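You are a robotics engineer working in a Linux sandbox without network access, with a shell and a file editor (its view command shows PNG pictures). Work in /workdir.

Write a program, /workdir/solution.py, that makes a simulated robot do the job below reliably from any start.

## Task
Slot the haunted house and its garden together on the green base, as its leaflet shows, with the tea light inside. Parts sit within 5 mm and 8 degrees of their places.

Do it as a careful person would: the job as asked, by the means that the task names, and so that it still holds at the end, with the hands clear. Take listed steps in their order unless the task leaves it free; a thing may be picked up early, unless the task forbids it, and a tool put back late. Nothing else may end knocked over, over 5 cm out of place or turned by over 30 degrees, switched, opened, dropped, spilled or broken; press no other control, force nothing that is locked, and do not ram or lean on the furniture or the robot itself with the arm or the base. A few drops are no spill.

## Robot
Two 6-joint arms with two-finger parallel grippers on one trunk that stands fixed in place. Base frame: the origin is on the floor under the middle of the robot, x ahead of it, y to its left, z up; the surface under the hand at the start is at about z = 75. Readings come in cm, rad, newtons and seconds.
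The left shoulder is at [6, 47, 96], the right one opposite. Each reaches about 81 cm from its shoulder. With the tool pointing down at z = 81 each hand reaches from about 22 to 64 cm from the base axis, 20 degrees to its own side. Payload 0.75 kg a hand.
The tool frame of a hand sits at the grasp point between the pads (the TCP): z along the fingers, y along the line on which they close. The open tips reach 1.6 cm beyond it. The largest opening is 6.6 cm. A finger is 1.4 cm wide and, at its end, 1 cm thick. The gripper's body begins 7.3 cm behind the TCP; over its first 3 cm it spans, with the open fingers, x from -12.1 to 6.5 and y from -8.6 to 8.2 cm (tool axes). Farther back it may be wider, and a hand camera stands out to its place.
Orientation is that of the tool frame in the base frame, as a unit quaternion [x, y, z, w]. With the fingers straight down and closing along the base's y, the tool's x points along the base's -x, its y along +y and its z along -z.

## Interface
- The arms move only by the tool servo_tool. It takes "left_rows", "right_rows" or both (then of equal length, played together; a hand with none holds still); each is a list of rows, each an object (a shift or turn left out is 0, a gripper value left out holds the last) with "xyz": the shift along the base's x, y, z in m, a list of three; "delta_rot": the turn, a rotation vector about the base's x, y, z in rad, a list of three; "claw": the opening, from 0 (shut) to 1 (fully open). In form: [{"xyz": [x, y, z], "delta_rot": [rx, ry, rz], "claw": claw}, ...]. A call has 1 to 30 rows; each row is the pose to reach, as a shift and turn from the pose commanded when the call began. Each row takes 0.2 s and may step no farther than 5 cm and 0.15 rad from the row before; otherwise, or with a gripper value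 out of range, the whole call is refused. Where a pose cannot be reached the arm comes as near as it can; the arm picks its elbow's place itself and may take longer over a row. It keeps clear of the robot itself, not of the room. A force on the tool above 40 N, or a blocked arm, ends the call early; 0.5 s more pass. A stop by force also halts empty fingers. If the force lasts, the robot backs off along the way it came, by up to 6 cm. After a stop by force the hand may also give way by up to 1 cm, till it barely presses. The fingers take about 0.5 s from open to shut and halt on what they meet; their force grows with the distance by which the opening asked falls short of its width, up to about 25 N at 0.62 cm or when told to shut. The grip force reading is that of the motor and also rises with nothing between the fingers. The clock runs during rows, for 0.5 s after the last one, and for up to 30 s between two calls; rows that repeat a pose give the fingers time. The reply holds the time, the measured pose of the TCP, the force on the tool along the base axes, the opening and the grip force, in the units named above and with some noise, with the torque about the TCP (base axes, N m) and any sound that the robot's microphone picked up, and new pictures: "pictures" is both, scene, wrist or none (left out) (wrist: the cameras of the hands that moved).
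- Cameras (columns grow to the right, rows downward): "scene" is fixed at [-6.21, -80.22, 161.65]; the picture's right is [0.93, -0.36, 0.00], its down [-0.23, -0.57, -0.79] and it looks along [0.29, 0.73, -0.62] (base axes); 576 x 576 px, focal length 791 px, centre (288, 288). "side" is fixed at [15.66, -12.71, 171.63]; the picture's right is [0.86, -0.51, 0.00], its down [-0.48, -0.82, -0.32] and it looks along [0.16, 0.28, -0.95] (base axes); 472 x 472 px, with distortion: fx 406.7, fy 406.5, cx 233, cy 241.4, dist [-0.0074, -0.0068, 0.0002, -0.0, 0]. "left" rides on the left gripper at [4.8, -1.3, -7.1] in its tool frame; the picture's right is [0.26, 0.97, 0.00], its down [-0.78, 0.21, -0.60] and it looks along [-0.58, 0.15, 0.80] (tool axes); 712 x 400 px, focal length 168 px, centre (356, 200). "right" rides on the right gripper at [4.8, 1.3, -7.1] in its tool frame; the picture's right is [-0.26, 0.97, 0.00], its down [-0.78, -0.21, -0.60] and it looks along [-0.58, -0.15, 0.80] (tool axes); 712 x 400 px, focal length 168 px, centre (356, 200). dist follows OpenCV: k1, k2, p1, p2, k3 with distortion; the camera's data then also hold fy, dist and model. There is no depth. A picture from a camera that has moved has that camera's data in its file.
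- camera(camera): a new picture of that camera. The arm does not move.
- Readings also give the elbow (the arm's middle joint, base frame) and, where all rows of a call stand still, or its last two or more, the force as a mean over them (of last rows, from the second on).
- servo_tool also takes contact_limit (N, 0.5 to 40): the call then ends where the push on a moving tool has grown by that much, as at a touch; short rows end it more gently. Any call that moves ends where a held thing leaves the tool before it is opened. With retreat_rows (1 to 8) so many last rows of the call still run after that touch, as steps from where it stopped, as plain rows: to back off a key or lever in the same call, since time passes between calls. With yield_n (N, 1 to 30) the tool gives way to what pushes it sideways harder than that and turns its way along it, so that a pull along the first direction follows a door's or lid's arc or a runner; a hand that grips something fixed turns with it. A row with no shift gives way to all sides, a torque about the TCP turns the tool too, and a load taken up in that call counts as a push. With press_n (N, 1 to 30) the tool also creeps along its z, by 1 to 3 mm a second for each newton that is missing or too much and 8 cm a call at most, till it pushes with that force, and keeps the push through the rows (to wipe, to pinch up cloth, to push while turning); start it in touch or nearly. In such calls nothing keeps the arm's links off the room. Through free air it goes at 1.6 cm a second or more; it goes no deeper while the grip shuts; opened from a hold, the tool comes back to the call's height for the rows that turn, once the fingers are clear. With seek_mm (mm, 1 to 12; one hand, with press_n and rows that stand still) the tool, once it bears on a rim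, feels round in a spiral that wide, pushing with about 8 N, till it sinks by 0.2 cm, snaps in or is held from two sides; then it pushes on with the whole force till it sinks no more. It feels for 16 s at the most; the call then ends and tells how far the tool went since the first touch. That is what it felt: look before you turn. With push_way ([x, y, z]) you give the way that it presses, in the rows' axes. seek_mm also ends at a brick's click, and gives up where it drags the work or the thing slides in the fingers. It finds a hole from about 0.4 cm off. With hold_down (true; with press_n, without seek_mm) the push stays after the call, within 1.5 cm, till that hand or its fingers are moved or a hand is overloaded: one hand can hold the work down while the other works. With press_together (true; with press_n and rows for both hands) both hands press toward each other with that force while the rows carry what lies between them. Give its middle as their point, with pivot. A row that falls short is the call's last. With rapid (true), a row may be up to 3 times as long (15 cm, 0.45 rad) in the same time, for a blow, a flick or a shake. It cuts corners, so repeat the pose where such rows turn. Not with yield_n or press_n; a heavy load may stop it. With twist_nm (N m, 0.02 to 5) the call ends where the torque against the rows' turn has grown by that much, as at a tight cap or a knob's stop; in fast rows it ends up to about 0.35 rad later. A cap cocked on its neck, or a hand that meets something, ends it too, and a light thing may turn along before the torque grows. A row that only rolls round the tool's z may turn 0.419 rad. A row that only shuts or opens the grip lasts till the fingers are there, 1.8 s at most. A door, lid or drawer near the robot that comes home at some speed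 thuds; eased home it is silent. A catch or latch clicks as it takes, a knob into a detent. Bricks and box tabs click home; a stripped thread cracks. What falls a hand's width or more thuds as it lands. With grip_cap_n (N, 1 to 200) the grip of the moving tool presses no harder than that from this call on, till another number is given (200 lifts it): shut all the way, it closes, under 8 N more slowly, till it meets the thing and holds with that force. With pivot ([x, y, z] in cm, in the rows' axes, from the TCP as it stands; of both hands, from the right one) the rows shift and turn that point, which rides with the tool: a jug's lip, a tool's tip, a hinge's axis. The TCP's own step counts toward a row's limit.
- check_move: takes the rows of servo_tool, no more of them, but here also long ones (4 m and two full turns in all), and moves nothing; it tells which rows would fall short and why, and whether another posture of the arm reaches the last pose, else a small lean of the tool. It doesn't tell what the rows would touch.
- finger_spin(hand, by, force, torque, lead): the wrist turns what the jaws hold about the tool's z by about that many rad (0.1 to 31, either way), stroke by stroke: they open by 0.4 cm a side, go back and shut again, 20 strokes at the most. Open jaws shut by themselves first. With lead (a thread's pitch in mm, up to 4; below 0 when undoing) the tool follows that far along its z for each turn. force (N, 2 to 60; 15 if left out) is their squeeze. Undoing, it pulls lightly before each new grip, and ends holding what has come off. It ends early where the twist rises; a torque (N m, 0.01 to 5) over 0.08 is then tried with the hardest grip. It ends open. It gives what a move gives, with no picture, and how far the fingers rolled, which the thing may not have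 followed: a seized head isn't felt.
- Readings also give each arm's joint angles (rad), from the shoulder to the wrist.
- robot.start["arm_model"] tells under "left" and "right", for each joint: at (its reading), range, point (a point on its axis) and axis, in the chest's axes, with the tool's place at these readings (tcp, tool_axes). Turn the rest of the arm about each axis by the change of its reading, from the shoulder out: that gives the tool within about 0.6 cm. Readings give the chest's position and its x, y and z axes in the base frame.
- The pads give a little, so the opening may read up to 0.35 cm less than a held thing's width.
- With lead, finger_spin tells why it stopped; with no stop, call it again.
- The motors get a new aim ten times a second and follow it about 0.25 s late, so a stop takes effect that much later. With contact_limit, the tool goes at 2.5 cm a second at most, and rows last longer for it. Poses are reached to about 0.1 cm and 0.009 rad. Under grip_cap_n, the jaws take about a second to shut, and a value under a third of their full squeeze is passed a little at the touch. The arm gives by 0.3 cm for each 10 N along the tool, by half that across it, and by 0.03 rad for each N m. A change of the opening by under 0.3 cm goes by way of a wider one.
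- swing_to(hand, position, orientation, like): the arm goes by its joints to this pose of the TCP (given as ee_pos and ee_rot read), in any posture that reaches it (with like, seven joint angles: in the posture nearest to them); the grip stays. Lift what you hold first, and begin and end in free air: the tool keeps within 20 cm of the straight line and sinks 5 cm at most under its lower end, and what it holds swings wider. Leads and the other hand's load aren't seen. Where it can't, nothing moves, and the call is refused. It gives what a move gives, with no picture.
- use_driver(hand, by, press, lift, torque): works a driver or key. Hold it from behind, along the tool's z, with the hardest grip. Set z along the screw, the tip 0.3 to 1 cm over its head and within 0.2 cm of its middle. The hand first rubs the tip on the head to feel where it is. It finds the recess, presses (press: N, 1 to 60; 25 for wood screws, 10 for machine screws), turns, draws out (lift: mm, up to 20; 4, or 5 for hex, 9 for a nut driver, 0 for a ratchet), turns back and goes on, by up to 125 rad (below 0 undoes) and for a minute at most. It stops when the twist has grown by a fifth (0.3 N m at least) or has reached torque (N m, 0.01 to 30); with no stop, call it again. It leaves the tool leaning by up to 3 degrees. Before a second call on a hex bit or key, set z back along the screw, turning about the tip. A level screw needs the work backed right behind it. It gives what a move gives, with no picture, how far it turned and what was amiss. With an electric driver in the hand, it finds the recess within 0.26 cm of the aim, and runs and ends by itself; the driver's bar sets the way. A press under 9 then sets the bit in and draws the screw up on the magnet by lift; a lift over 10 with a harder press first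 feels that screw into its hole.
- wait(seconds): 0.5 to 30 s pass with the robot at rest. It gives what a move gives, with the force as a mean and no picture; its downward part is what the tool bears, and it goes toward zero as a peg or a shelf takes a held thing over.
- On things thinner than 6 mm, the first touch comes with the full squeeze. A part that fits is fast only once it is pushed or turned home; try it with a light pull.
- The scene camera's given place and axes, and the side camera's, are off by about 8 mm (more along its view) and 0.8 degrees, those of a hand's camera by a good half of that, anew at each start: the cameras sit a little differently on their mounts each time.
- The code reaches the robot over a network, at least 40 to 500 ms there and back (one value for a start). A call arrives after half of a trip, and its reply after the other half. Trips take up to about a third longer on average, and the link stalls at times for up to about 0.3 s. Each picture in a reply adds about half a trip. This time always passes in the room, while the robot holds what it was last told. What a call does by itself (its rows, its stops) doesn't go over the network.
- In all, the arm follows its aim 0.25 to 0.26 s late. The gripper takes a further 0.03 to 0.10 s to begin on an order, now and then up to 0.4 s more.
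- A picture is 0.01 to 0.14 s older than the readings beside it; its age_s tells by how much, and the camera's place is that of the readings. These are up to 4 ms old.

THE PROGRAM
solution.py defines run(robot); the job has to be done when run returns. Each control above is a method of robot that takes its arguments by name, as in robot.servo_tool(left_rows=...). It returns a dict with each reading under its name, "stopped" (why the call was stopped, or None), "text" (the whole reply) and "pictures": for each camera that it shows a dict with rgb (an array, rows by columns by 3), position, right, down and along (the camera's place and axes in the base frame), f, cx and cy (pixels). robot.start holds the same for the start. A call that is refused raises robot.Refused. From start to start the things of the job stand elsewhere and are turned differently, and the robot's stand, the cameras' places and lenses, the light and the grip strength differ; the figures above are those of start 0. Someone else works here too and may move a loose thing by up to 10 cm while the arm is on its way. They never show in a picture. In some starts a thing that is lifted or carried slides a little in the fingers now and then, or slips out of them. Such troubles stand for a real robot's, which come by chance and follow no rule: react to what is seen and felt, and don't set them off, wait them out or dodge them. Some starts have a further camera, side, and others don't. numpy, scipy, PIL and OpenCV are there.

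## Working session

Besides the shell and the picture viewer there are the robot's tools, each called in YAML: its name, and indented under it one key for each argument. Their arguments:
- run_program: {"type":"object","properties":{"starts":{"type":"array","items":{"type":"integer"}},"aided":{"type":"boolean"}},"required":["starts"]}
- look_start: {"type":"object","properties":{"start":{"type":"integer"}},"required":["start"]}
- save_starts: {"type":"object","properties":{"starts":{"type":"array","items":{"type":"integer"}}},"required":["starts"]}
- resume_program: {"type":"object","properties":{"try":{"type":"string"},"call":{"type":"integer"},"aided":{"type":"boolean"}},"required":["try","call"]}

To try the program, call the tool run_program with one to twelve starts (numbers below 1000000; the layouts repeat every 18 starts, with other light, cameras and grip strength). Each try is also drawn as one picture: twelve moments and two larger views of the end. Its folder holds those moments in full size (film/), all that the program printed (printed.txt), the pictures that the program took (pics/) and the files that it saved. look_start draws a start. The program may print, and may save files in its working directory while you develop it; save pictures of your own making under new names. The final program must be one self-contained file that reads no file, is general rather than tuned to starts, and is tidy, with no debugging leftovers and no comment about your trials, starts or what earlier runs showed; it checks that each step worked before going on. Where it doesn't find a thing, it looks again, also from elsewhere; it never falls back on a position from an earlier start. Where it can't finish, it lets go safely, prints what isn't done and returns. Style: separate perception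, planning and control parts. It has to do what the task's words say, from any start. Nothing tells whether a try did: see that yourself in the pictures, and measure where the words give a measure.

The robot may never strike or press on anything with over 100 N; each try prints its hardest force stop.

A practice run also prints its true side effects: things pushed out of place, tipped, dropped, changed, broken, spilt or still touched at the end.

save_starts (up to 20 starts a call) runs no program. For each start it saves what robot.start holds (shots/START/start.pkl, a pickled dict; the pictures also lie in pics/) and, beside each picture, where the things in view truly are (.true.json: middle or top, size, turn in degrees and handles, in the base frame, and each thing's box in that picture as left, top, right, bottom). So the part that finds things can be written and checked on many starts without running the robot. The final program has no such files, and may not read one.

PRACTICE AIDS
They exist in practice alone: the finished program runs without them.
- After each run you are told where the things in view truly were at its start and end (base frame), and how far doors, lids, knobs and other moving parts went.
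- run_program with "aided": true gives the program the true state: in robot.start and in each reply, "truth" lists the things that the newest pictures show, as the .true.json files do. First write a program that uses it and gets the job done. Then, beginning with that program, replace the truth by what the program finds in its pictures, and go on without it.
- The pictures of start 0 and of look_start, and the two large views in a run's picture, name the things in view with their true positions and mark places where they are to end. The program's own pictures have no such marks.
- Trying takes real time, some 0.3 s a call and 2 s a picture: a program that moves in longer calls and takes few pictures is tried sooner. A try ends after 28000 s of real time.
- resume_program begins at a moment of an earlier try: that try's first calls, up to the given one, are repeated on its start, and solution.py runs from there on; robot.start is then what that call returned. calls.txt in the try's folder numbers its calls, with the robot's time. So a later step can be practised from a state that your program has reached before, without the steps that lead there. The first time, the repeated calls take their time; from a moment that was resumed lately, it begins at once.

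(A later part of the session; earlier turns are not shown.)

```bash
cd /workdir; ls; ls dev dev/src dev/bak runs; wc -l dev/src/*
```

```text
dev
pics
runs
shots
solution.py
start0
dev:
a.png
an2.pkl
an2.py
an3.py
an4.pkl
an4.py
an5.py
b.png
b1.py
b2.py
b3.py
b4.py
ba0.pkl
ba0.py
bak
build.py
c.png
devblock.py
e1.py
e2.py
e3.py
e4.py
e5.py
e6.py
e7.py
eng.py
f1.py
fake.py
fing.py
geo.py
hooks.py
hull.py
j1.py
k1.py
lawn0.py
leaf.py
lib0.py
lk.py
m0.png
m1.png
mont.py
o1.txt
o2.txt
p1.py
p2.py
rect0.py
rect1.py
rect2.py
show.py
shown.pkl
src
t1.py
t10.py
t11.py
t12.py
t13.py
t14.py
t15.py
t2.py
t3.py
t4.py
t5.py
t6.py
t7.py
t8.py
t9.py
truth.py
w6.pkl

dev/bak:
src1
src2

dev/src:
m0_geometry.py
m1_models.py
m2_perception.py
m3_planning.py
m4_control.py
m5_job.py

runs:
002_start17
003_start6
004_start13
005_start13
006_start6
007_start6
008_start6
009_start6
010_start6
011_start19
011_start24
012_start6
   184 dev/src/m0_geometry.py
   401 dev/src/m1_models.py
   644 dev/src/m2_perception.py
   395 dev/src/m3_planning.py
   145 dev/src/m4_control.py
   407 dev/src/m5_job.py
  2176 total
```

```bash
cd /workdir; cat dev/src/m0*.py
```

```text
"""Builds the haunted house kit on its green base, in the order of the leaflet.

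The file has five parts: geometry, the models of kit and hands, perception, planning and control,
followed by the job that ties them together. Lengths are in cm, poses are 4 x 4 matrices and a
twist is a shift followed by a rotation vector.
"""

import contextlib
import copy
import functools
import itertools
from dataclasses import dataclass, replace

import cv2
import numpy as np
from scipy.ndimage import gaussian_filter, gaussian_filter1d
from scipy.spatial import cKDTree
from scipy.spatial.transform import Rotation
from scipy.special import ndtr

# ==================================================================================================
# Geometry
# ==================================================================================================

UP = np.array([0.0, 0.0, 1.0])


def pose(x=0.0, y=0.0, z=0.0, yaw=0.0, pitch=0.0, roll=0.0):
    """A pose from a position and turns about z, the new y and the new x, in degrees."""
    result = np.eye(4)
    result[:3, 3] = x, y, z
    if yaw or pitch or roll:
        result[:3, :3] = Rotation.from_euler("ZYX", [yaw, pitch, roll], degrees=True).as_matrix()
    return result


def from_twist(twist):
    result = np.eye(4)
    result[:3, :3] = cv2.Rodrigues(np.array(twist[3:], float))[0]
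    result[:3, 3] = twist[:3]
    return result


def to_twist(motion):
    return np.r_[motion[:3, 3], Rotation.from_matrix(motion[:3, :3]).as_rotvec()]


def inverse(frame):
    result = np.eye(4)
    result[:3, :3] = frame[:3, :3].T
    result[:3, 3] = -frame[:3, :3].T @ frame[:3, 3]
    return result


def apply(frame, points):
    return np.asarray(points) @ frame[:3, :3].T + frame[:3, 3]


def moved(frame, shift):
    """The pose shifted along the base's axes."""
    result = frame.copy()
    result[:3, 3] += shift
    return result


def skew(vectors):
    """The matrices of the cross product with these vectors."""
    return np.cross(np.eye(3), np.asarray(vectors)[..., None, :])


def adjoint(frame):
    """Carries a twist from the frame's own axes and origin to those of its parent."""
    turn = frame[:3, :3]
    return np.block([[turn, skew(frame[:3, 3]) @ turn], [np.zeros((3, 3)), turn]])


def unit(vectors):
    return vectors / (np.linalg.norm(vectors, axis=-1, keepdims=True) + 1e-12)


def angle_between(first, second):
    """In degrees."""
    return float(np.degrees(np.arccos(np.clip(unit(first) @ unit(second), -1, 1))))


def spread(shift, turn):
    """The six deviations of a pose, from shifts in cm and turns in degrees (one or three each)."""
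    return np.r_[np.broadcast_to(shift, 3), np.radians(np.broadcast_to(turn, 3))]


class Solid:
    """A rigid piece made of flat faces, each (corners, material, layer).

    Corners run counterclockwise as seen from outside. A higher layer is painted over a lower one.
    """

    def __init__(self, faces, convex=False):
        loops = [np.asarray(face[0], float) for face in faces]
        self.convex = convex
        self.corners = np.concatenate(loops)
        self.first = np.cumsum([0] + [len(loop) for loop in loops])
        self.material = np.array([face[1] for face in faces])
        self.layer = np.array([face[2] for face in faces])
        self.centre = np.array([loop.mean(0) for loop in loops])
        self.normal = unit(np.array([np.cross(loop, np.roll(loop, -1, 0)).sum(0) for loop in loops]))
        self.offset = (self.normal * self.centre).sum(1)
        self._sample_edges(loops)

    def _sample_edges(self, loops, pitch=0.25):
        points, steps, owners = [], [], []
        for index, loop in enumerate(loops):
            for start, end in zip(loop, np.roll(loop, -1, 0)):
                count = max(1, round(np.linalg.norm(end - start) / pitch))
                points.append(start + np.outer((np.arange(count) + 0.5) / count, end - start))
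                steps.append(np.tile((end - start) / count, (count, 1)))
                owners.append(np.full(count, index))
        self.edge_point, self.edge_step = np.concatenate(points), np.concatenate(steps)
        self.edge_face = np.concatenate(owners)

    def surface(self, pitch, margin=0.0):
        """Points spread over the faces, with the index of the face that shows at each."""
        points, owners = [np.zeros((0, 3))], [np.zeros(0, int)]
        for index, normal in enumerate(self.normal):
            loop = self.corners[self.first[index]:self.first[index + 1]]
            along = unit(loop[1] - loop[0])
            axes = np.array([along, np.cross(normal, along)])
            flat = ((loop - self.centre[index]) @ axes.T).astype(np.float32)
            grid = [np.arange(np.ceil(low / pitch), high / pitch) * pitch
                    for low, high in zip(flat.min(0), flat.max(0))]
            inside = [spot for spot in itertools.product(*grid)
                      if cv2.pointPolygonTest(flat, tuple(map(float, spot)), True) >= margin]
            if inside:
                points.append(self.centre[index] + np.array(inside) @ axes)
                owners.append(np.full(len(inside), index))
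        points, owners = np.concatenate(points), np.concatenate(owners)
        for index in np.flatnonzero(self.layer == DECAL_LAYER):
            loop = self.corners[self.first[index]:self.first[index + 1]]
            inward = np.cross(self.normal[index], np.roll(loop, -1, 0) - loop)
            within = (((points[:, None] - loop) * inward).sum(2) > 0).all(1)
            owners[within & (np.abs(points @ self.normal[index] - self.offset[index]) < 0.01)] = index
        return points, owners

    def distance(self, points):
        """A lower bound of the distance to a convex solid; negative inside it."""
        return (points @ self.normal.T - self.offset).max(-1)


SIDE_LAYER, CAP_LAYER, DECAL_LAYER = range(3)


def loft(rings, material, caps=None, decals=(), frame=np.eye(4), convex=True):
    """The solid through loops of equal length that run counterclockwise about its direction."""
    rings = [apply(frame, ring) for ring in rings]
    faces = [([low[k - 1], low[k], high[k], high[k - 1]], material, SIDE_LAYER)
             for low, high in zip(rings, rings[1:]) for k in range(len(low))]
    caps = material if caps is None else caps
    faces += [(rings[0][::-1], caps, CAP_LAYER), (rings[-1], caps, CAP_LAYER)]
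    faces += [(apply(frame, loop), paint, DECAL_LAYER) for loop, paint in decals]
    return Solid(faces, convex)


def level(outline, z):
    return np.c_[np.asarray(outline, float), np.full(len(outline), z)]


def rectangle(x0, x1, y0, y1):
    x0, x1 = sorted((x0, x1))
    y0, y1 = sorted((y0, y1))
    return np.array([(x0, y0), (x1, y0), (x1, y1), (x0, y1)], float)


def arc(x, y, radius, start=0.0, end=360.0, count=16):
    angles = np.radians(np.linspace(start, end, count, endpoint=end - start < 360))
    return np.c_[x + radius * np.cos(angles), y + radius * np.sin(angles)]


def box(x0, x1, y0, y1, z0, z1, material, frame=np.eye(4)):
    return loft([level(rectangle(x0, x1, y0, y1), z) for z in (z0, z1)], material, frame=frame)


def lathe(profile, material, count=16):
    """The solid of revolution about z through (radius, height) pairs."""
    swell = 1 / np.cos(np.pi / count / 1.5)
    return loft([level(arc(0, 0, swell * radius, count=count), z) for radius, z in profile], material)
```

```bash
cd /workdir; cat dev/src/m1*.py
```

```text
# ==================================================================================================
# Models of the kit and of the hands
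# ==================================================================================================

TABLE_Z = 75.0
SIDES = ("left", "right")

# OPEN stands for whatever the models don't cover, HIDDEN for the robot's own bulk.
(OPEN, HIDDEN, FINGER, GREEN, SAND, SLOT, BURNT, RECESS, PINE, OAK, DOWEL, PURPLE, YELLOW, MOON, ORANGE,
 BARK, BLACK, GREY, WHITE, SLATE, FLAME, STEM, PAPER) = range(23)
COLOURS = np.array([
    (170, 165, 160), (70, 64, 58), (80, 72, 64), (150, 175, 96), (235, 212, 160), (42, 32, 22),
    (95, 65, 45), (84, 63, 49), (235, 192, 140), (190, 150, 102), (160, 128, 90), (145, 86, 134),
    (260, 196, 82), (290, 250, 112), (240, 122, 55), (145, 97, 63), (75, 62, 55), (152, 140, 130),
    (255, 235, 216), (70, 62, 58), (300, 240, 150), (120, 115, 45), (270, 250, 232)], np.float32)

PLY = 0.3
BOARD = 1.5
TAB_DEPTH = 1.0
MOUTH = 0.57
PLATE_AXES = np.array([[0, 0, 1, 0], [1, 0, 0, 0], [0, 1, 0, 0], [0, 0, 0, 1]], float)


@dataclass
class Shape:
    """What a thing looks like and how it may be held.

    A plate stands in its own y-z plane with its shoulders at z = 0. `pinches` are the (y, z) places
    for the finger tips on its face, and `waists` the (y, z, width) places for a grip on its edges.
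    `foot` is the half width and the lowest z of what goes into a slot. `rests` are the ways in which
    it may lie on a level surface, as the turn about its y in degrees. `width` is what the fingers span.
    """

    solids: list
    kind: str = "fixture"
    pinches: tuple = ()
    waists: tuple = ()
    foot: tuple = (0.0, 0.0)
    rests: tuple = (0,)
    width: float = PLY

    @property
    def round(self):
        return self.kind in ("light", "pumpkin")

    def __post_init__(self):
        self.corners = np.concatenate([solid.corners for solid in self.solids])
        self.centre = (self.corners.min(0) + self.corners.max(0)) / 2
        points = np.concatenate([solid.edge_point for solid in self.solids] +
                                [solid.surface(0.5)[0] for solid in self.solids] + [self.corners])
        self.points = points[np.unique(np.round(points / 0.3), axis=0, return_index=True)[1]]
        self.radius = np.linalg.norm(self.corners - self.centre, axis=1).max()

    def skin(self):
        """Samples of the surface as rows of point, normal, material and area; rare colours count more."""
        pitch, rows = self.radius / (5 if self.round else 11), []
        for solid in self.solids:
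            points, faces = solid.surface(pitch, 0.02)
            rows.append(np.c_[points, solid.normal[faces], solid.material[faces],
                              np.full(len(faces), pitch ** 2)])
        rows = np.concatenate(rows)
        for material in np.unique(rows[:, 6]):
            rows[rows[:, 6] == material, 7] /= max(np.mean(rows[:, 6] == material), 0.03) ** 0.35
        return rows[rows[:, 6] != OPEN]


def resting(shape, tip, yaw=0.0):
    """The pose of a shape, tipped over by so many degrees, with its centre over the origin."""
    turn = pose(yaw=yaw, pitch=tip)
    x, y, _ = apply(turn, shape.centre)
    return moved(turn, [-x, -y, -apply(turn, shape.corners)[:, 2].min()])


def mirrored(*pieces):
    """The whole outline from the pieces of its right half, which run from bottom to top."""
    half = np.concatenate([np.asarray(piece, float).reshape(-1, 2) for piece in pieces])
    return np.r_[half, (half * [-1, 1])[::-1][half[::-1, 0] > 1e-6]]


def tab(half_width, middle=0.0):
    """The outline of a chamfered tab; of one in the middle, only the right half."""
    right = np.array([(half_width - 0.15, -TAB_DEPTH), (half_width, -0.75), (half_width, 0)])
    return np.r_[right[::-1] * [-1, 1], right] + [middle, 0] if middle else right


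def window(middle, half_width, bottom, top):
    return np.r_[[(middle - half_width, bottom), (middle + half_width, bottom)],
                 arc(middle, top - half_width, half_width, 0, 180, 7)]


def plywood(outline, paint, decals=(), frame=np.eye(4)):
    """A plate cut from plywood, painted alike on both faces and burnt at the edges."""
    both = [(level(loop, PLY / 2), colour) for loop, colour in decals]
    both += [(level(loop, -PLY / 2)[::-1], colour) for loop, colour in decals]
    return loft([level(outline, z) for z in (-PLY / 2, PLY / 2)], BURNT, paint, both,
                frame @ PLATE_AXES, convex=False)


def plate(outline, paint, decals, pinches, waists):
    lowest = outline[:, 1].min()
    foot = np.abs(outline[outline[:, 1] < lowest + 0.5, 0]).max(), lowest
    return Shape([plywood(outline, paint, decals)], "plate", pinches, waists, foot, (90, 0))


def plates():
    """The flat parts of the kit."""
    gable = [(5.2, 0), (5.2, 6.2), (4.42, 6.83), (4.19, 6.3), (4.19, 3.1), (3.81, 3.1), (3.81, 6.3),
             (3.58, 6.85), (3.58, 7.51), (0, 10.4)]
    gable_pinches = ((0, 8.2), (1.6, 7.2), (-1.6, 7.2))
    pickets = [[(y + 0.35, 2.1), (y + 0.35, 2.55), (y, 3.0), (y - 0.35, 2.55), (y - 0.35, 2.1)]
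               for y in (3.85, 2.75, 1.65, 0.55)]
    both = (-1, 1)
    return {
        "rear wall": plate(
            mirrored(tab(2.2), gable), PURPLE,
            [(window(1.72 * s, 0.82, 2.58, 5.4), YELLOW) for s in both],
            gable_pinches, ((0, -0.55, 4.4),)),
        "door wall": plate(
            mirrored(tab(0.8, 2.4), gable), PURPLE,
            [(window(2.52 * s, 0.62, 2.16, 4.62), YELLOW) for s in both] +
            [(window(0, 1.12, 0.04, 4.05), ORANGE), (arc(0, 7.0, 1.12), YELLOW)],
            gable_pinches, ((2.4, -0.55, 1.6), (-2.4, -0.55, 1.6))),
        "side wall": plate(
            mirrored([(2.78, 0), (3.01, 0.55), (3.01, 3.1), (3.39, 3.1), (3.39, 0.55), (3.62, 0),
                      (4.4, 0), (4.4, 6.6)]), PURPLE,
            [(window(1.1 * s, 0.68, 2.17, 5.05), YELLOW) for s in both], ((0, 4.7),), ()),
        "fence": plate(
            mirrored(tab(2.8), [(4.2, 0)], *pickets), WHITE,
            [(rectangle(1.1 * k - 0.2, 1.1 * k + 0.2, 0.75, 1.6), OPEN) for k in range(-3, 4)],
            ((0, 1.2),), ((0, -0.5, 5.6),)),
        "moon": plate(
            mirrored(tab(1.0), [(1.5, 0), (0.38, 0.8)], arc(0, 8.8, 2.31, -80.5, 90, 14)), MOON,
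            [(mirrored([(1.48, 0), (0.38, 0.8)]), BLACK), (rectangle(-0.38, 0.38, 0.8, 6.5), BLACK)],
            ((0, 8.6),), ((0, 8.8, 4.6),)),
        "forked tree": plate(
            mirrored(tab(1.2), [(1.7, 0), (0.85, 0.8), (0.8, 4.42), (2.0, 6.3), (3.05, 7.25),
                                (2.8, 7.6), (2.1, 7.0), (2.03, 8.25), (2.8, 9.25), (2.55, 9.5),
                                (1.97, 8.95), (1.87, 9.8), (1.32, 9.8), (1.6, 6.85), (0.45, 5.15),
                                (0.19, 4.8), (0.19, 2.2)]), BARK, [],
            ((0, 3.4), (1.75, 6.3), (-1.75, 6.3)), ((0, 3.5, 1.6),)),
        "tall tree": plate(
            mirrored([(0.19, 2.2), (0.19, 0.55), (0.42, 0), (1.7, 0), (0.84, 0.85), (0.7, 5.58),
                      (2.45, 6.7), (2.9, 8.8), (2.38, 8.92), (2.03, 7.05), (0.52, 6.08),
                      (0.1, 10.8)]), BARK, [],
            ((0, 7.4), (0, 9.0), (2.2, 6.8), (-2.2, 6.8)), ((0, 4.6, 1.55),)),
        "ghost": plate(
            mirrored(tab(1.4), [(2.0, 0), (1.6, 2.22), (2.2, 3.2)], arc(0, 4.2, 1.41, -23, 90, 7)),
            WHITE, [(arc(0, 3.5, 0.3, count=8), BLACK)] +
            [(arc(0.5 * s, 4.45, 0.24, count=8), BLACK) for s in both], ((0, 3.6),), ((0, 4.2, 2.8),)),
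        "gate": plate(
            mirrored(tab(1.64), [(2.2, 0)], arc(0, 2.4, 2.21, 0, 90, 7)), ORANGE,
            [(rectangle(0.7 * k - 0.12, 0.7 * k + 0.12, 0.6, top), BLACK)
             for k, top in zip(range(-2, 3), (3.15, 3.65, 3.8, 3.65, 3.15))],
            ((0, 2.9), (0, 3.3)), ((0, 2.0, 4.4),)),
        "gravestone": plate(
            mirrored(tab(0.8), [(1.4, 0)], arc(0, 2.4, 1.41, 0, 90, 6)), GREY,
            [(rectangle(-0.15, 0.15, 1.15, 3.0), BLACK), (rectangle(-0.7, 0.7, 2.15, 2.45), BLACK)],
            ((0, 2.0),), ((0, 2.0, 2.8),)),
        "bat": plate(
            mirrored([(0.19, 0.78), (0.19, 0.35), (0.38, 0), (0.62, 0), (0.68, 1.3), (1.3, 1.68),
                      (1.9, 1.45), (2.25, 2.0), (2.9, 2.02), (2.45, 3.27), (1.5, 3.0), (0.6, 2.48),
                      (0.5, 3.2), (0.2, 2.8)]), BLACK, [],
            ((0, 2.05), (1.25, 1.6), (-1.25, 1.6)), ((0, 0.6, 1.3),)),
    }


RIDGE = 0.386
CREST = 1.8
EAVES = 4.89


def roof():
    """Two slabs, a keel and a notched crest. The ridge runs along y, with the origin under it."""
    slabs = [loft([level([(0, 0), (6.05, -EAVES), (6.24, -4.656), (0, RIDGE)], z) for z in (-4.6, 4.6)],
                  SLATE, BURNT, frame=pose(yaw=yaw) @ PLATE_AXES) for yaw in (90, -90)]
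    keel = loft([level(rectangle(-0.85, 0.85, -y, y), z) for y, z in ((2.4, -1.75), (2.95, -0.7))], DOWEL)
    crest = plywood(mirrored([(3.2, -0.1), (3.2, CREST), (0.42, CREST), (0.19, CREST - 0.55),
                              (0.19, CREST - 1.0)]), ORANGE, frame=pose(z=RIDGE))
    return Shape(slabs + [keel, crest], "roof", ((0, RIDGE + 0.35),))


def tea_light():
    return Shape([lathe([(1.88, 0), (1.88, 1.68)], WHITE, 24),
                  lathe([(0.25, 1.95), (0.42, 2.55), (0.3, 3.15), (0.06, 3.8)], FLAME, 8)],
                 "light", ((0, 1.3), (0, 1.6)), width=3.8)


PEG = 0.8


def pumpkin():
    """The origin is where the peg leaves the body."""
    return Shape([lathe([(0.5, 0), (1.15, 0.3), (1.38, 0.95), (1.32, 1.5), (1.02, 2.05)], ORANGE),
                  lathe([(0.16, -PEG), (0.29, -0.6), (0.29, 0.02)], DOWEL, 8),
                  lathe([(0.2, 2.03), (0.17, 2.8)], STEM, 8)],
                 "pumpkin", ((0, 1.1),), foot=(0.29, -PEG), rests=(0, 48, 110), width=2.76)


def board(half_x, half_y, paint, sides, decals):
    """A slab with its origin in the middle of its top."""
    outline = rectangle(-half_x, half_x, -half_y, half_y)
    return Shape([loft([level(outline, z) for z in (-BOARD, 0)], sides, paint,
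                       [(level(loop, 0), colour) for loop, colour in decals])])


def slot_marks(slots, width):
    """The dark openings of slots, each given as (x, y, half the length of the tab that it takes)."""
    lip = width / 2 - 0.12
    return [(rectangle(x - width / 2, x + width / 2, y - half - lip, y + half + lip), SLOT)
            for x, y, half in slots]


SLOTS = {
    "base": ((6.4, -10.3, 1.0), (6.2, 0, 2.2), (4.3, 10, 1.2), (1.0, -10.3, 1.4), (-0.2, 2.4, 0.8),
             (-0.2, -2.4, 0.8), (-2.8, 10, 0.8), (-7.4, 7.8, 2.8), (-7.4, -7.8, 2.8), (-7.4, 0, 1.64)),
    "wall rack": ((10.5, 0, 2.2), (6.3, 2.4, 0.8), (6.3, -2.4, 0.8), (2.1, 0, 4.4), (-2.1, 0, 4.4),
                  (-6.3, 0, 2.8), (-10.5, 0, 2.8)),
    "garden rack": ((8.8, 0, 1.0), (4.6, 4.2, 1.2), (4.6, -4.4, 1.7), (0.4, 4.2, 1.64), (0.4, -4.0, 1.4),
                    (-3.8, 4.2, 0.8), (-3.8, -3.8, 0.68)),
}
HOLES = {"base": ((-3.9, 4.2), (-3.9, -5.2)), "wall rack": (), "garden rack": ((-8.6, 3.0), (-8.6, -3.0))}
RECESS_DEPTH = 0.4
LEAFLET_LEAN = 31.0


def fixtures():
    holes = {name: [(arc(x, y, 0.46 if name == "base" else 0.34, count=10), SLOT) for x, y in spots]
             for name, spots in HOLES.items()}
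    path = [([(-8.95, -1.9), (-0.33, -0.97), (-0.33, 0.97), (-8.95, 1.9)], SAND)]
    recess = [(arc(3, 0, 2.03, count=24), RECESS)]
    return {
        "base": board(8.97, 13.47, GREEN, SLOT,
                      path + recess + holes["base"] + slot_marks(SLOTS["base"], MOUTH)),
        "wall rack": board(12.55, 6.0, OAK, DOWEL, slot_marks(SLOTS["wall rack"], 0.36)),
        "garden rack": board(10.8, 8.0, PINE, DOWEL,
                             holes["garden rack"] + slot_marks(SLOTS["garden rack"], 0.36)),
        "leaflet": Shape([box(0, 0.3, -21, 21, 0, 28.6, PAPER, pose(pitch=LEAFLET_LEAN))]),
    }


def kit():
    """The shape of every thing by its name."""
    shapes = {**fixtures(), **plates(), "roof": roof(), "tea light": tea_light(), "pumpkin": pumpkin()}
    for name in ("side wall", "fence", "pumpkin"):
        shapes["first " + name] = shapes["second " + name] = shapes.pop(name)
    return shapes


SHAPES = kit()

# The rack in which each plate comes, and its place there.
RACKED = {
    "rear wall": ("wall rack", pose(10.5, 0)),
    "door wall": ("wall rack", pose(6.3, 0)),
    "first side wall": ("wall rack", pose(2.1, 0, -TAB_DEPTH)),
    "second side wall": ("wall rack", pose(-2.1, 0, -TAB_DEPTH)),
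    "first fence": ("wall rack", pose(-6.3, 0)),
    "second fence": ("wall rack", pose(-10.5, 0)),
    "moon": ("garden rack", pose(8.8, 0)),
    "forked tree": ("garden rack", pose(4.6, 4.2)),
    "tall tree": ("garden rack", pose(4.6, -4.4, -TAB_DEPTH)),
    "gate": ("garden rack", pose(0.4, 4.2)),
    "ghost": ("garden rack", pose(0.4, -4.0)),
    "gravestone": ("garden rack", pose(-3.8, 4.2)),
    "bat": ("garden rack", pose(-3.8, -3.8, -0.9)),
}

# The steps of the leaflet: each part with its place on the base, whose x points to its rear.
STEPS = {
    "tea light": pose(3, 0, -RECESS_DEPTH),
    "door wall": pose(-0.2, 0),
    "rear wall": pose(6.2, 0),
    "first side wall": pose(3, -4, yaw=90),
    "second side wall": pose(3, 4, yaw=90),
    "roof": pose(3, 0, 10.4, yaw=90),
    "bat": pose(3, 0, 10.4 + RIDGE + CREST - 1.78),
    "forked tree": pose(4.3, 10),
    "tall tree": pose(4.3, 10, yaw=90),
    "gravestone": pose(-2.8, 10),
    "ghost": pose(1.0, -10.3),
    "moon": pose(6.4, -10.3),
    "first pumpkin": pose(-3.9, 4.2),
    "second pumpkin": pose(-3.9, -5.2),
    "gate": pose(-7.4, 0),
    "first fence": pose(-7.4, -7.8),
    "second fence": pose(-7.4, 7.8),
}

# The parts that are set on another part, and those that have to wait for another one.
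SUPPORT = {"bat": "roof", "tall tree": "forked tree"}
NEEDS = {**dict(zip(list(STEPS)[1:7], STEPS)), **SUPPORT}

# How far above its place a part first meets what guides it in, if not by the length of a tab.
ENTRY = {"tea light": RECESS_DEPTH, "first side wall": 6.85, "second side wall": 6.85, "roof": 1.8, "bat": 1.78,
         "tall tree": 5.3, "first pumpkin": PEG, "second pumpkin": PEG}

# The hand, in its tool frame. A finger is given by rows of z, its two x and its inner and outer y.
MAX_GAP = 6.6
TIP = np.array([0.35, 0.0, 1.63])
FINGER_TIP = ((-1.5, -1.233, 1.47, 0.3, 1.5), (1.63, -0.138, 0.837, 0.0, 0.194))
FINGER_NECK = ((-5.5, -2.8, 3.3, 0.1, 2.75), (-1.5, -1.28, 1.55, 0.25, 1.56))
FINGER_ROOT = ((-7.3, -2.4, 2.6, 0.2, 2.9), (-5.5, -2.8, 3.3, 0.1, 2.75))


def finger(rows, sign, material):
    return loft([level(rectangle(x0, x1, sign * y0, sign * y1), z) for z, x0, x1, y0, y1 in rows], material)


FINGERS = {sign: (finger(FINGER_TIP, sign, FINGER), finger(FINGER_NECK, sign, HIDDEN),
                  finger(FINGER_ROOT, sign, HIDDEN)) for sign in (-1, 1)}
PALM = (box(-3.6, 3.6, -8.4, 8.4, -10.9, -7.3, HIDDEN),
        box(-12.1, -3.6, -4.5, 4.5, -15.0, -9.5, HIDDEN),
        box(-3.6, 3.6, -3.6, 3.6, -23.0, -10.9, HIDDEN))
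CAMERA_HOUSING = {"left": box(3.0, 6.5, -3.2, 0.2, -9.8, -6.9, HIDDEN),
                  "right": box(3.0, 6.5, -0.2, 3.2, -9.8, -6.9, HIDDEN)}
CAMERA_MOUNT = {"left": from_twist([4.8, -1.3, -7.1, -0.5440, -0.4188, 1.2640]),
                "right": from_twist([4.8, 1.3, -7.1, -0.4489, -0.5823, 1.7595])}
FOREARM = box(-3.5, 3.5, -3.5, 3.5, -3.0, 33.0, HIDDEN)
STAND = box(-20.0, 17.7, -62.0, 62.0, 60.0, 83.7, HIDDEN)


def finger_solids(gap):
    """The pieces of both fingers with their poses in the tool frame."""
    return [(solid, pose(y=sign * gap / 2)) for sign in (-1, 1) for solid in FINGERS[sign]]


class Chain:
    """The kinematics of one arm, whose last three axes meet in the wrist."""

    JOINTS = [0, 1, 3, 4, 5, 6]

    def __init__(self, model, chest):
        self.home = np.array(model["at"])[self.JOINTS]
        self.limits = np.array(model["range"])[self.JOINTS]
        self.point = np.array(model["point"])[self.JOINTS] + chest
        self.axis = unit(np.array(model["axis"])[self.JOINTS])
        self.tool = pose(*(np.array(model["tcp"]) + chest))
        self.tool[:3, :3] = Rotation.from_matrix(np.array(model["tool_axes"]).T).as_matrix()
        self.shoulder, self.elbow, self.wrist = self.point[[1, 2, 4]]

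    def links(self, joints):
        """How far each link has moved from its pose in the model."""
        motion, result = np.eye(4), []
        for axis, point, angle in zip(self.axis, self.point, joints - self.home):
            turn = from_twist(np.r_[0, 0, 0, axis * angle])
            turn[:3, 3] = point - turn[:3, :3] @ point
            motion = motion @ turn
            result.append(motion)
        return result

    def forward(self, joints):
        return self.links(joints)[-1] @ self.tool

    def twists(self, joints):
        """The twist of the tool, about the base's origin, for a turn of each joint."""
        links = np.array(self.links(joints))
        axes = np.einsum("jab,jb->ja", links[:, :3, :3], self.axis)
        points = np.einsum("jab,jb->ja", links[:, :3, :3], self.point) + links[:, :3, 3]
        return np.r_[np.cross(points, axes).T, axes.T]

    def forearm(self, joints):
        """A frame at the elbow whose z points to the wrist."""
        along = unit(self.wrist - self.elbow)
        frame = pose(*self.elbow)
        frame[:3, :3] = np.c_[self.axis[2], np.cross(along, self.axis[2]), along]
        return self.links(joints)[2] @ frame

    def _turn_onto(self, joint, start, end):
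        axis = self.axis[joint]
        return np.arctan2(axis @ skew(start) @ end, start @ end - (axis @ start) * (axis @ end))

    def _turn(self, joint, angle):
        return cv2.Rodrigues(self.axis[joint] * angle)[0]

    def _wrapped(self, joint, change):
        return (self.home[joint] + change + np.pi) % (2 * np.pi) - np.pi

    def solve(self, tool):
        """The joints for a tool pose, elbow up and wrist bent down; None where it is too far."""
        motion = tool @ inverse(self.tool)
        reach = apply(motion, self.wrist) - self.shoulder
        upper, lower = self.elbow - self.shoulder, self.wrist - self.elbow
        cosine = (reach @ reach - upper @ upper - lower @ lower) / (
            2 * np.linalg.norm(upper) * np.linalg.norm(lower))
        if abs(cosine) >= 1:
            return None
        waist = self._turn_onto(0, skew(self.axis[1]) @ UP, reach)
        elbow = np.arccos(cosine) - self._turn_onto(2, upper, lower)
        turn = self._turn(0, waist)
        lift = self._turn_onto(1, upper + self._turn(2, elbow) @ lower, turn.T @ reach)
        rest = (turn @ self._turn(1, lift) @ self._turn(2, elbow)).T @ motion[:3, :3]
        aim = rest @ self.axis[5]
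        pitch = np.arccos(np.clip(aim @ self.axis[3], -1, 1)) - self.home[4]
        roll = self._turn_onto(3, self._turn(4, pitch) @ self.axis[5], aim)
        rest = (self._turn(3, roll) @ self._turn(4, pitch)).T @ rest
        spin = self._turn_onto(5, self.axis[4], rest @ self.axis[4])
        changes = waist, lift, elbow, roll, pitch, spin
        return np.array([self._wrapped(joint, change) for joint, change in enumerate(changes)])
```

```bash
cd /workdir; sed -n 1,330p dev/src/m2*.py
```

```text
# ==================================================================================================
# Perception
# ==================================================================================================

JOINT_OFFSET = np.radians([0.6, 0.6, 0.6, 1.6, 1.6, 4.5])
JOINT_DRIFT = 0.0015
MOUNT_ERROR = spread(0.3, 0.4)
ON_TABLE = spread((0.5, 0.5, 0.02), (0.05, 0.05, 3))
IN_SLOT = spread((0.02, 0.05, 0.04), (0.5, 1.2, 0.5))
SEATED = spread(0.06, 0.8)
NEAR = 0.4


def eye(side):
    return side + " eye"


def tone(rgb, black=12):
    """Log brightness and two log colour ratios; differences near the black level count little."""
    logs = np.log(np.maximum(rgb, 0) + black)
    return np.stack([logs.mean(-1), logs[..., 0] - logs[..., 1], logs[..., 2] - logs[..., 1]], -1)


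def shaded(materials, rise):
    """The colours of materials on faces whose normals have this upward part."""
    return COLOURS[materials] * (0.62 + 0.38 * np.maximum(rise, -0.2))[..., None]


def lens_of(picture):
    return (float(picture["f"]), np.array([picture["cx"], picture["cy"]]) - 0.5,
            np.array(picture["rgb"].shape[1::-1]))


def blur_of(rgb):
    """The width in pixels of a sharp edge in this picture, as the search for edges will see it."""
    fine, coarse = (np.hypot(*np.gradient(cv2.GaussianBlur(rgb.mean(2), (0, 0), width))) for width in (0.6, 2))
    ridges = (coarse > np.percentile(coarse, 97)) & (fine >= 0.9 * cv2.dilate(fine, np.ones((3, 3))))
    ratio = np.percentile(fine[ridges] / coarse[ridges], 30)
    return float(np.clip(np.sqrt((4 - 0.6 ** 2) / max(ratio ** 2 - 1, 1)), 0.7, 1.4))


class View:
    """The picture of one hand's camera, or a planned one, with the readings that belong to it."""

    def __init__(self, world, side, picture=None):
        self.side, self.joints, self.gaps = side, dict(world.joints), dict(world.gaps)
        self.focal, self.middle, self.size = world.lens[side]
        self.rgb = None if picture is None else world.balanced(side, picture["rgb"].astype(np.float32))
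        self.blur = 1.0 if picture is None else blur_of(self.rgb)

    def project(self, points):
        return points[..., :2] / np.maximum(points[..., 2:], NEAR) * self.focal + self.middle

    def holds(self, pixels, margin=0):
        return ((pixels >= margin) & (pixels <= self.size - 1 - margin)).all(-1)

    def sample(self, pixels):
        pixels = pixels.astype(np.float32)
        return cv2.remap(self.rgb, pixels[..., 0], pixels[..., 1], cv2.INTER_LINEAR,
                         borderMode=cv2.BORDER_REPLICATE)


class World:
    """A Kalman filter over the poses of all things, the arms' joint errors and the camera mounts.

    Each thing has a pose in its parent: the table (None), another thing or a hand.
    """

    def __init__(self, start):
        chest = np.round(start["chest position"])
        self.chains = {side: Chain(start["arm_model"][side], chest) for side in SIDES}
        self.lens = {side: lens_of(start["pictures"][side]) for side in SIDES}
        self.joints, self.gaps, self.seen_at = {}, {}, {}
        self.parent, self.local, self.gain = {}, {}, {}
        self.offset = {side: np.zeros(6) for side in SIDES}
        self.drift = {side: np.zeros(6) for side in SIDES}
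        names = [*SIDES, *(side + " drift" for side in SIDES), *map(eye, SIDES), *SHAPES]
        self.index = {name: slice(6 * k, 6 * k + 6) for k, name in enumerate(names)}
        self.cov = np.zeros((6 * len(names), 6 * len(names)))
        for side in SIDES:
            self.loosen(side, JOINT_OFFSET)
            self.loosen(side + " drift", np.full(6, JOINT_DRIFT))
            self.put(eye(side), side, CAMERA_MOUNT[side], MOUNT_ERROR)
        self.read(start)

    def copy(self):
        twin = copy.copy(self)
        for name in ("parent", "local", "index", "offset", "drift", "cov", "joints", "gaps"):
            setattr(twin, name, getattr(self, name).copy())
        return twin

    def adopt(self, twin):
        self.__dict__.update(twin.__dict__)

    def read(self, reply):
        for side in SIDES:
            self.joints[side] = np.array(reply[side + "_joint angles"])[Chain.JOINTS]
            self.gaps[side] = reply[side + "_finger_gap"]

    def balanced(self, side, rgb):
        """A picture with its camera's exposure and cast taken out, as judged by the base's green."""
        pixels = rgb[::3, ::3].reshape(-1, 3)
        red, green, blue = pixels.T
        lawn = pixels[(green > 70) & (green > 1.06 * red) & (green > 1.45 * blue) & (green < 2.4 * blue)]
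        if len(lawn) > 400:
            gain = COLOURS[GREEN] / np.median(lawn, axis=0)
            self.gain[side] = 0.6 * self.gain.get(side, gain) + 0.4 * gain
        return rgb * self.gain.get(side, np.float32(1))

    def things(self):
        return [name for name in SHAPES if name in self.local]

    def held(self, side):
        return next((name for name in self.things() if self.parent[name] == side), None)

    def supposing(self, side, joints):
        """A copy of the world in which an arm has truly got to these joints."""
        twin = self.copy()
        twin.joints[side] = joints - self.error(side)
        return twin

    def put(self, name, parent, local, doubt, about=np.eye(4)):
        """Sets a pose afresh, with deviations along the axes of the frame `about` in the thing."""
        self.parent[name], self.local[name] = parent, local
        self.cov[self.index[name], :] = self.cov[:, self.index[name]] = 0
        self.loosen(name, doubt, about)

    def loosen(self, name, doubt, about=np.eye(4)):
        carry = adjoint(about)
        self.cov[self.index[name], self.index[name]] += carry @ np.diag(doubt ** 2) @ carry.T

    def attach(self, name, parent):
        """Gives a thing another parent and leaves it where it is."""
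        rows, span = self.relative_rows(name, parent), self.index[name]
        self.parent[name], self.local[name] = parent, self.within(name, parent)
        self.cov[span, :] = rows @ self.cov
        self.cov[:, span] = self.cov @ rows.T

    def swap(self, first, second):
        """Exchanges the names of two things that are alike."""
        for table in (self.parent, self.local, self.index):
            table[first], table[second] = table[second], table[first]

    def centre(self, name):
        return apply(self.frame(name), SHAPES[name].centre)

    def forget(self, name):
        self.local.pop(name, None)
        self.parent.pop(name, None)

    def age(self):
        """Lets the part of the joint errors that depends on posture fade with the arms' travel."""
        for side in SIDES:
            travel = np.abs(self.joints[side] - self.seen_at.get(side, self.joints[side]))
            keep = np.exp(-travel.max() / 0.4) * np.where(travel > 0, 0.93, 0.99)
            rows = self.index[side + " drift"]
            self.drift[side] = self.drift[side] * keep
            self.cov[rows, :] *= keep[:, None]
            self.cov[:, rows] *= keep
            self.loosen(side + " drift", JOINT_DRIFT * np.sqrt(1 - keep ** 2))
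            self.seen_at[side] = self.joints[side]

    def error(self, side):
        """What has to be added to an arm's joint readings."""
        return self.offset[side] + self.drift[side]

    def true_joints(self, side, view=None):
        return (view or self).joints[side] + self.error(side)

    def frame(self, name, view=None):
        """The pose in the base frame, now or at the time of a view."""
        if name is None:
            return np.eye(4)
        if name in SIDES:
            return self.chains[name].forward(self.true_joints(name, view))
        return self.frame(self.parent[name], view) @ self.local[name]

    def within(self, name, other, view=None):
        return inverse(self.frame(other, view)) @ self.frame(name, view)

    def _twist_rows(self, name, view):
        rows = np.zeros((6, len(self.cov)))
        while name is not None and name not in SIDES:
            rows[:, self.index[name]] = adjoint(self.frame(name, view))
            name = self.parent[name]
        if name is not None:
            twists = self.chains[name].twists(self.true_joints(name, view))
            rows[:, self.index[name]] = rows[:, self.index[name + " drift"]] = twists
        return rows

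    def relative_rows(self, name, other, view=None):
        """How the state moves a thing, in its own frame, as seen from another."""
        rows = self._twist_rows(name, view) - self._twist_rows(other, view)
        return adjoint(inverse(self.frame(name, view))) @ rows

    def nudge(self, change):
        for side in SIDES:
            self.offset[side] = self.offset[side] + change[self.index[side]]
            self.drift[side] = self.drift[side] + change[self.index[side + " drift"]]
        for name in self.local:
            self.local[name] = self.local[name] @ from_twist(change[self.index[name]])

    def absorb(self, rows, twist, information):
        """Takes in a fitted relative twist, which already honours the prior, and its information."""
        gain = self.cov @ rows.T
        prior = rows @ gain + 1e-12 * np.eye(6)
        self.nudge(gain @ np.linalg.solve(prior, twist))
        self.cov = self.cov - gain @ np.linalg.solve(np.eye(6) + information @ prior, information) @ gain.T
        self.cov = (self.cov + self.cov.T) / 2

    def solids(self, name, view=None):
        """The solids of a thing or of a hand's fingers, with their poses in its frame."""
        if name in SIDES:
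            return finger_solids((view or self).gaps[name])
        return [(solid, np.eye(4)) for solid in SHAPES[name].solids]

    def scene(self, view):
        """All that the camera of a view may see, as (name, solid, pose in the base frame)."""
        items = [(None, STAND, np.eye(4))]
        for name in [*self.things(), *SIDES]:
            frame = self.frame(name, view)
            items += [(name, solid, frame @ local) for solid, local in self.solids(name, view)]
        for side in SIDES:
            if side != view.side:
                frame = self.frame(side, view)
                items += [(side, solid, frame) for solid in (*PALM, CAMERA_HOUSING[side])]
                items.append((side, FOREARM, self.chains[side].forearm(self.true_joints(side, view))))
        return items


def clipped(loop):
    """The part of a polygon, in a camera's frame, that lies in front of the camera."""
    kept = []
    for start, end in zip(np.roll(loop, 1, 0), loop):
        if (start[2] > NEAR) != (end[2] > NEAR):
            kept.append(start + (end - start) * (NEAR - start[2]) / (end[2] - start[2]))
        if end[2] > NEAR:
            kept.append(end)
    return np.array(kept)


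def render(view, camera, items, pixels, fineness=3):
    """For each pixel: the index of the item that shows there (or -1), its material, rise and depth."""
    item_at, material = np.full(len(pixels), -1), np.full(len(pixels), OPEN)
    rise, depth = np.ones(len(pixels)), np.full(len(pixels), np.inf)
    rays = np.c_[(pixels - view.middle) / view.focal, np.ones(len(pixels))]
    to_camera = inverse(camera)
    for index, (_, solid, frame) in enumerate(items):
        relative = to_camera @ frame
        corners = apply(relative, solid.corners)
        if corners[:, 2].max() <= NEAR:
            continue
        whole, flat = corners[:, 2].min() > NEAR, view.project(corners)
        chosen = np.arange(len(pixels))
        if whole:
            (left, top), (right, bottom) = flat.min(0), flat.max(0)
            chosen = np.flatnonzero((pixels[:, 0] >= left) & (pixels[:, 0] <= right) &
                                    (pixels[:, 1] >= top) & (pixels[:, 1] <= bottom))
        if not len(chosen):
            continue
        origin = pixels[chosen].min(0) - 1
        cells = np.round((pixels[chosen] - origin) * fineness).astype(int)
        canvas = np.zeros(cells.max(0)[::-1] + 2, np.uint8)
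        lens = inverse(relative)[:3, 3]
        height = solid.normal @ lens - solid.offset
        order = np.lexsort((-np.linalg.norm(solid.centre - lens, axis=1) * (solid.layer == SIDE_LAYER),
                            solid.layer))
        for face in order[height[order] > 0]:
            span = slice(solid.first[face], solid.first[face + 1])
            loop = flat[span] if whole else clipped(corners[span])
            if len(loop):
                loop = loop if whole else view.project(loop)
                cv2.fillPoly(canvas, [np.round((loop - origin) * fineness * 8).astype(np.int32)],
                             int(face) + 1, shift=3)
        faces = canvas[cells[:, 1], cells[:, 0]].astype(int) - 1
        chosen, faces = chosen[faces >= 0], faces[faces >= 0]
        slope = -((solid.normal @ relative[:3, :3].T)[faces] * rays[chosen]).sum(1)
        distance = np.clip(height[faces] / np.maximum(slope, 1e-6), corners[:, 2].min(), corners[:, 2].max())
        nearer = distance < depth[chosen]
        chosen, faces = chosen[nearer], faces[nearer]
        depth[chosen], item_at[chosen], material[chosen] = distance[nearer], index, solid.material[faces]
        rise[chosen] = (solid.normal @ frame[2, :3])[faces]
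    return item_at, material, rise, depth


@dataclass
class Edges:
    """Points on the visible edges of one thing, and the colours expected on their two sides."""

    pixel: np.ndarray
    normal: np.ndarray
    rows: np.ndarray
    weight: np.ndarray
    colour: np.ndarray
    known: np.ndarray


PROBES = np.array([-3.4, -2.6, -1.85, -1.1, -0.4, 0.4, 1.1, 1.85, 2.6, 3.4])
BORDERS = (PROBES[1:] + PROBES[:-1]) / 2
INSIDE = len(PROBES) // 2 - 1


def blurred_edges(colour, blur):
    """From the colours at the probes: where an edge shows through the blur, its contrast, and the
    shares that the probes have in the colours to its two sides."""
    offsets, steps = np.linspace(-1, 1, 21), np.diff(colour, axis=1)
    slope = np.exp(-0.5 * ((offsets[:, None] - BORDERS) / blur) ** 2) @ steps
    peak = np.linalg.norm(slope, axis=2).argmax(1)
    steepest = slope[np.arange(len(peak)), peak]
    contrast = np.linalg.norm(steepest, axis=1)
    contrast *= (abs(offsets[peak]) < 0.95) & ((steepest * steps[:, INSIDE]).sum(1) > 0.45 * contrast ** 2)
    flanks = offsets[peak, None, None] + [[-1.5], [1.5]]
    return offsets[peak], contrast, np.diff(ndtr((np.r_[-99, BORDERS, 99] - flanks) / blur))


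def visible_edges(world, view, name):
    """Where the model expects clear edges of a thing; `rows` tells how its twist shifts each."""
    items, camera = world.scene(view), world.frame(eye(view.side), view)
    to_camera, pieces = inverse(camera), []
    for index, (owner, solid, frame) in enumerate(items):
        if owner == name and solid.material[0] != HIDDEN:
            relative = to_camera @ frame
            facing = solid.normal @ inverse(relative)[:3, 3] > solid.offset
            chosen = facing[solid.edge_face] & (solid.material[solid.edge_face] != OPEN)
            pieces.append(np.c_[apply(relative, solid.edge_point[chosen]),
                                solid.edge_step[chosen] @ relative[:3, :3].T,
                                solid.material[solid.edge_face[chosen]], np.full(chosen.sum(), index)])
    table = np.concatenate(pieces)
```

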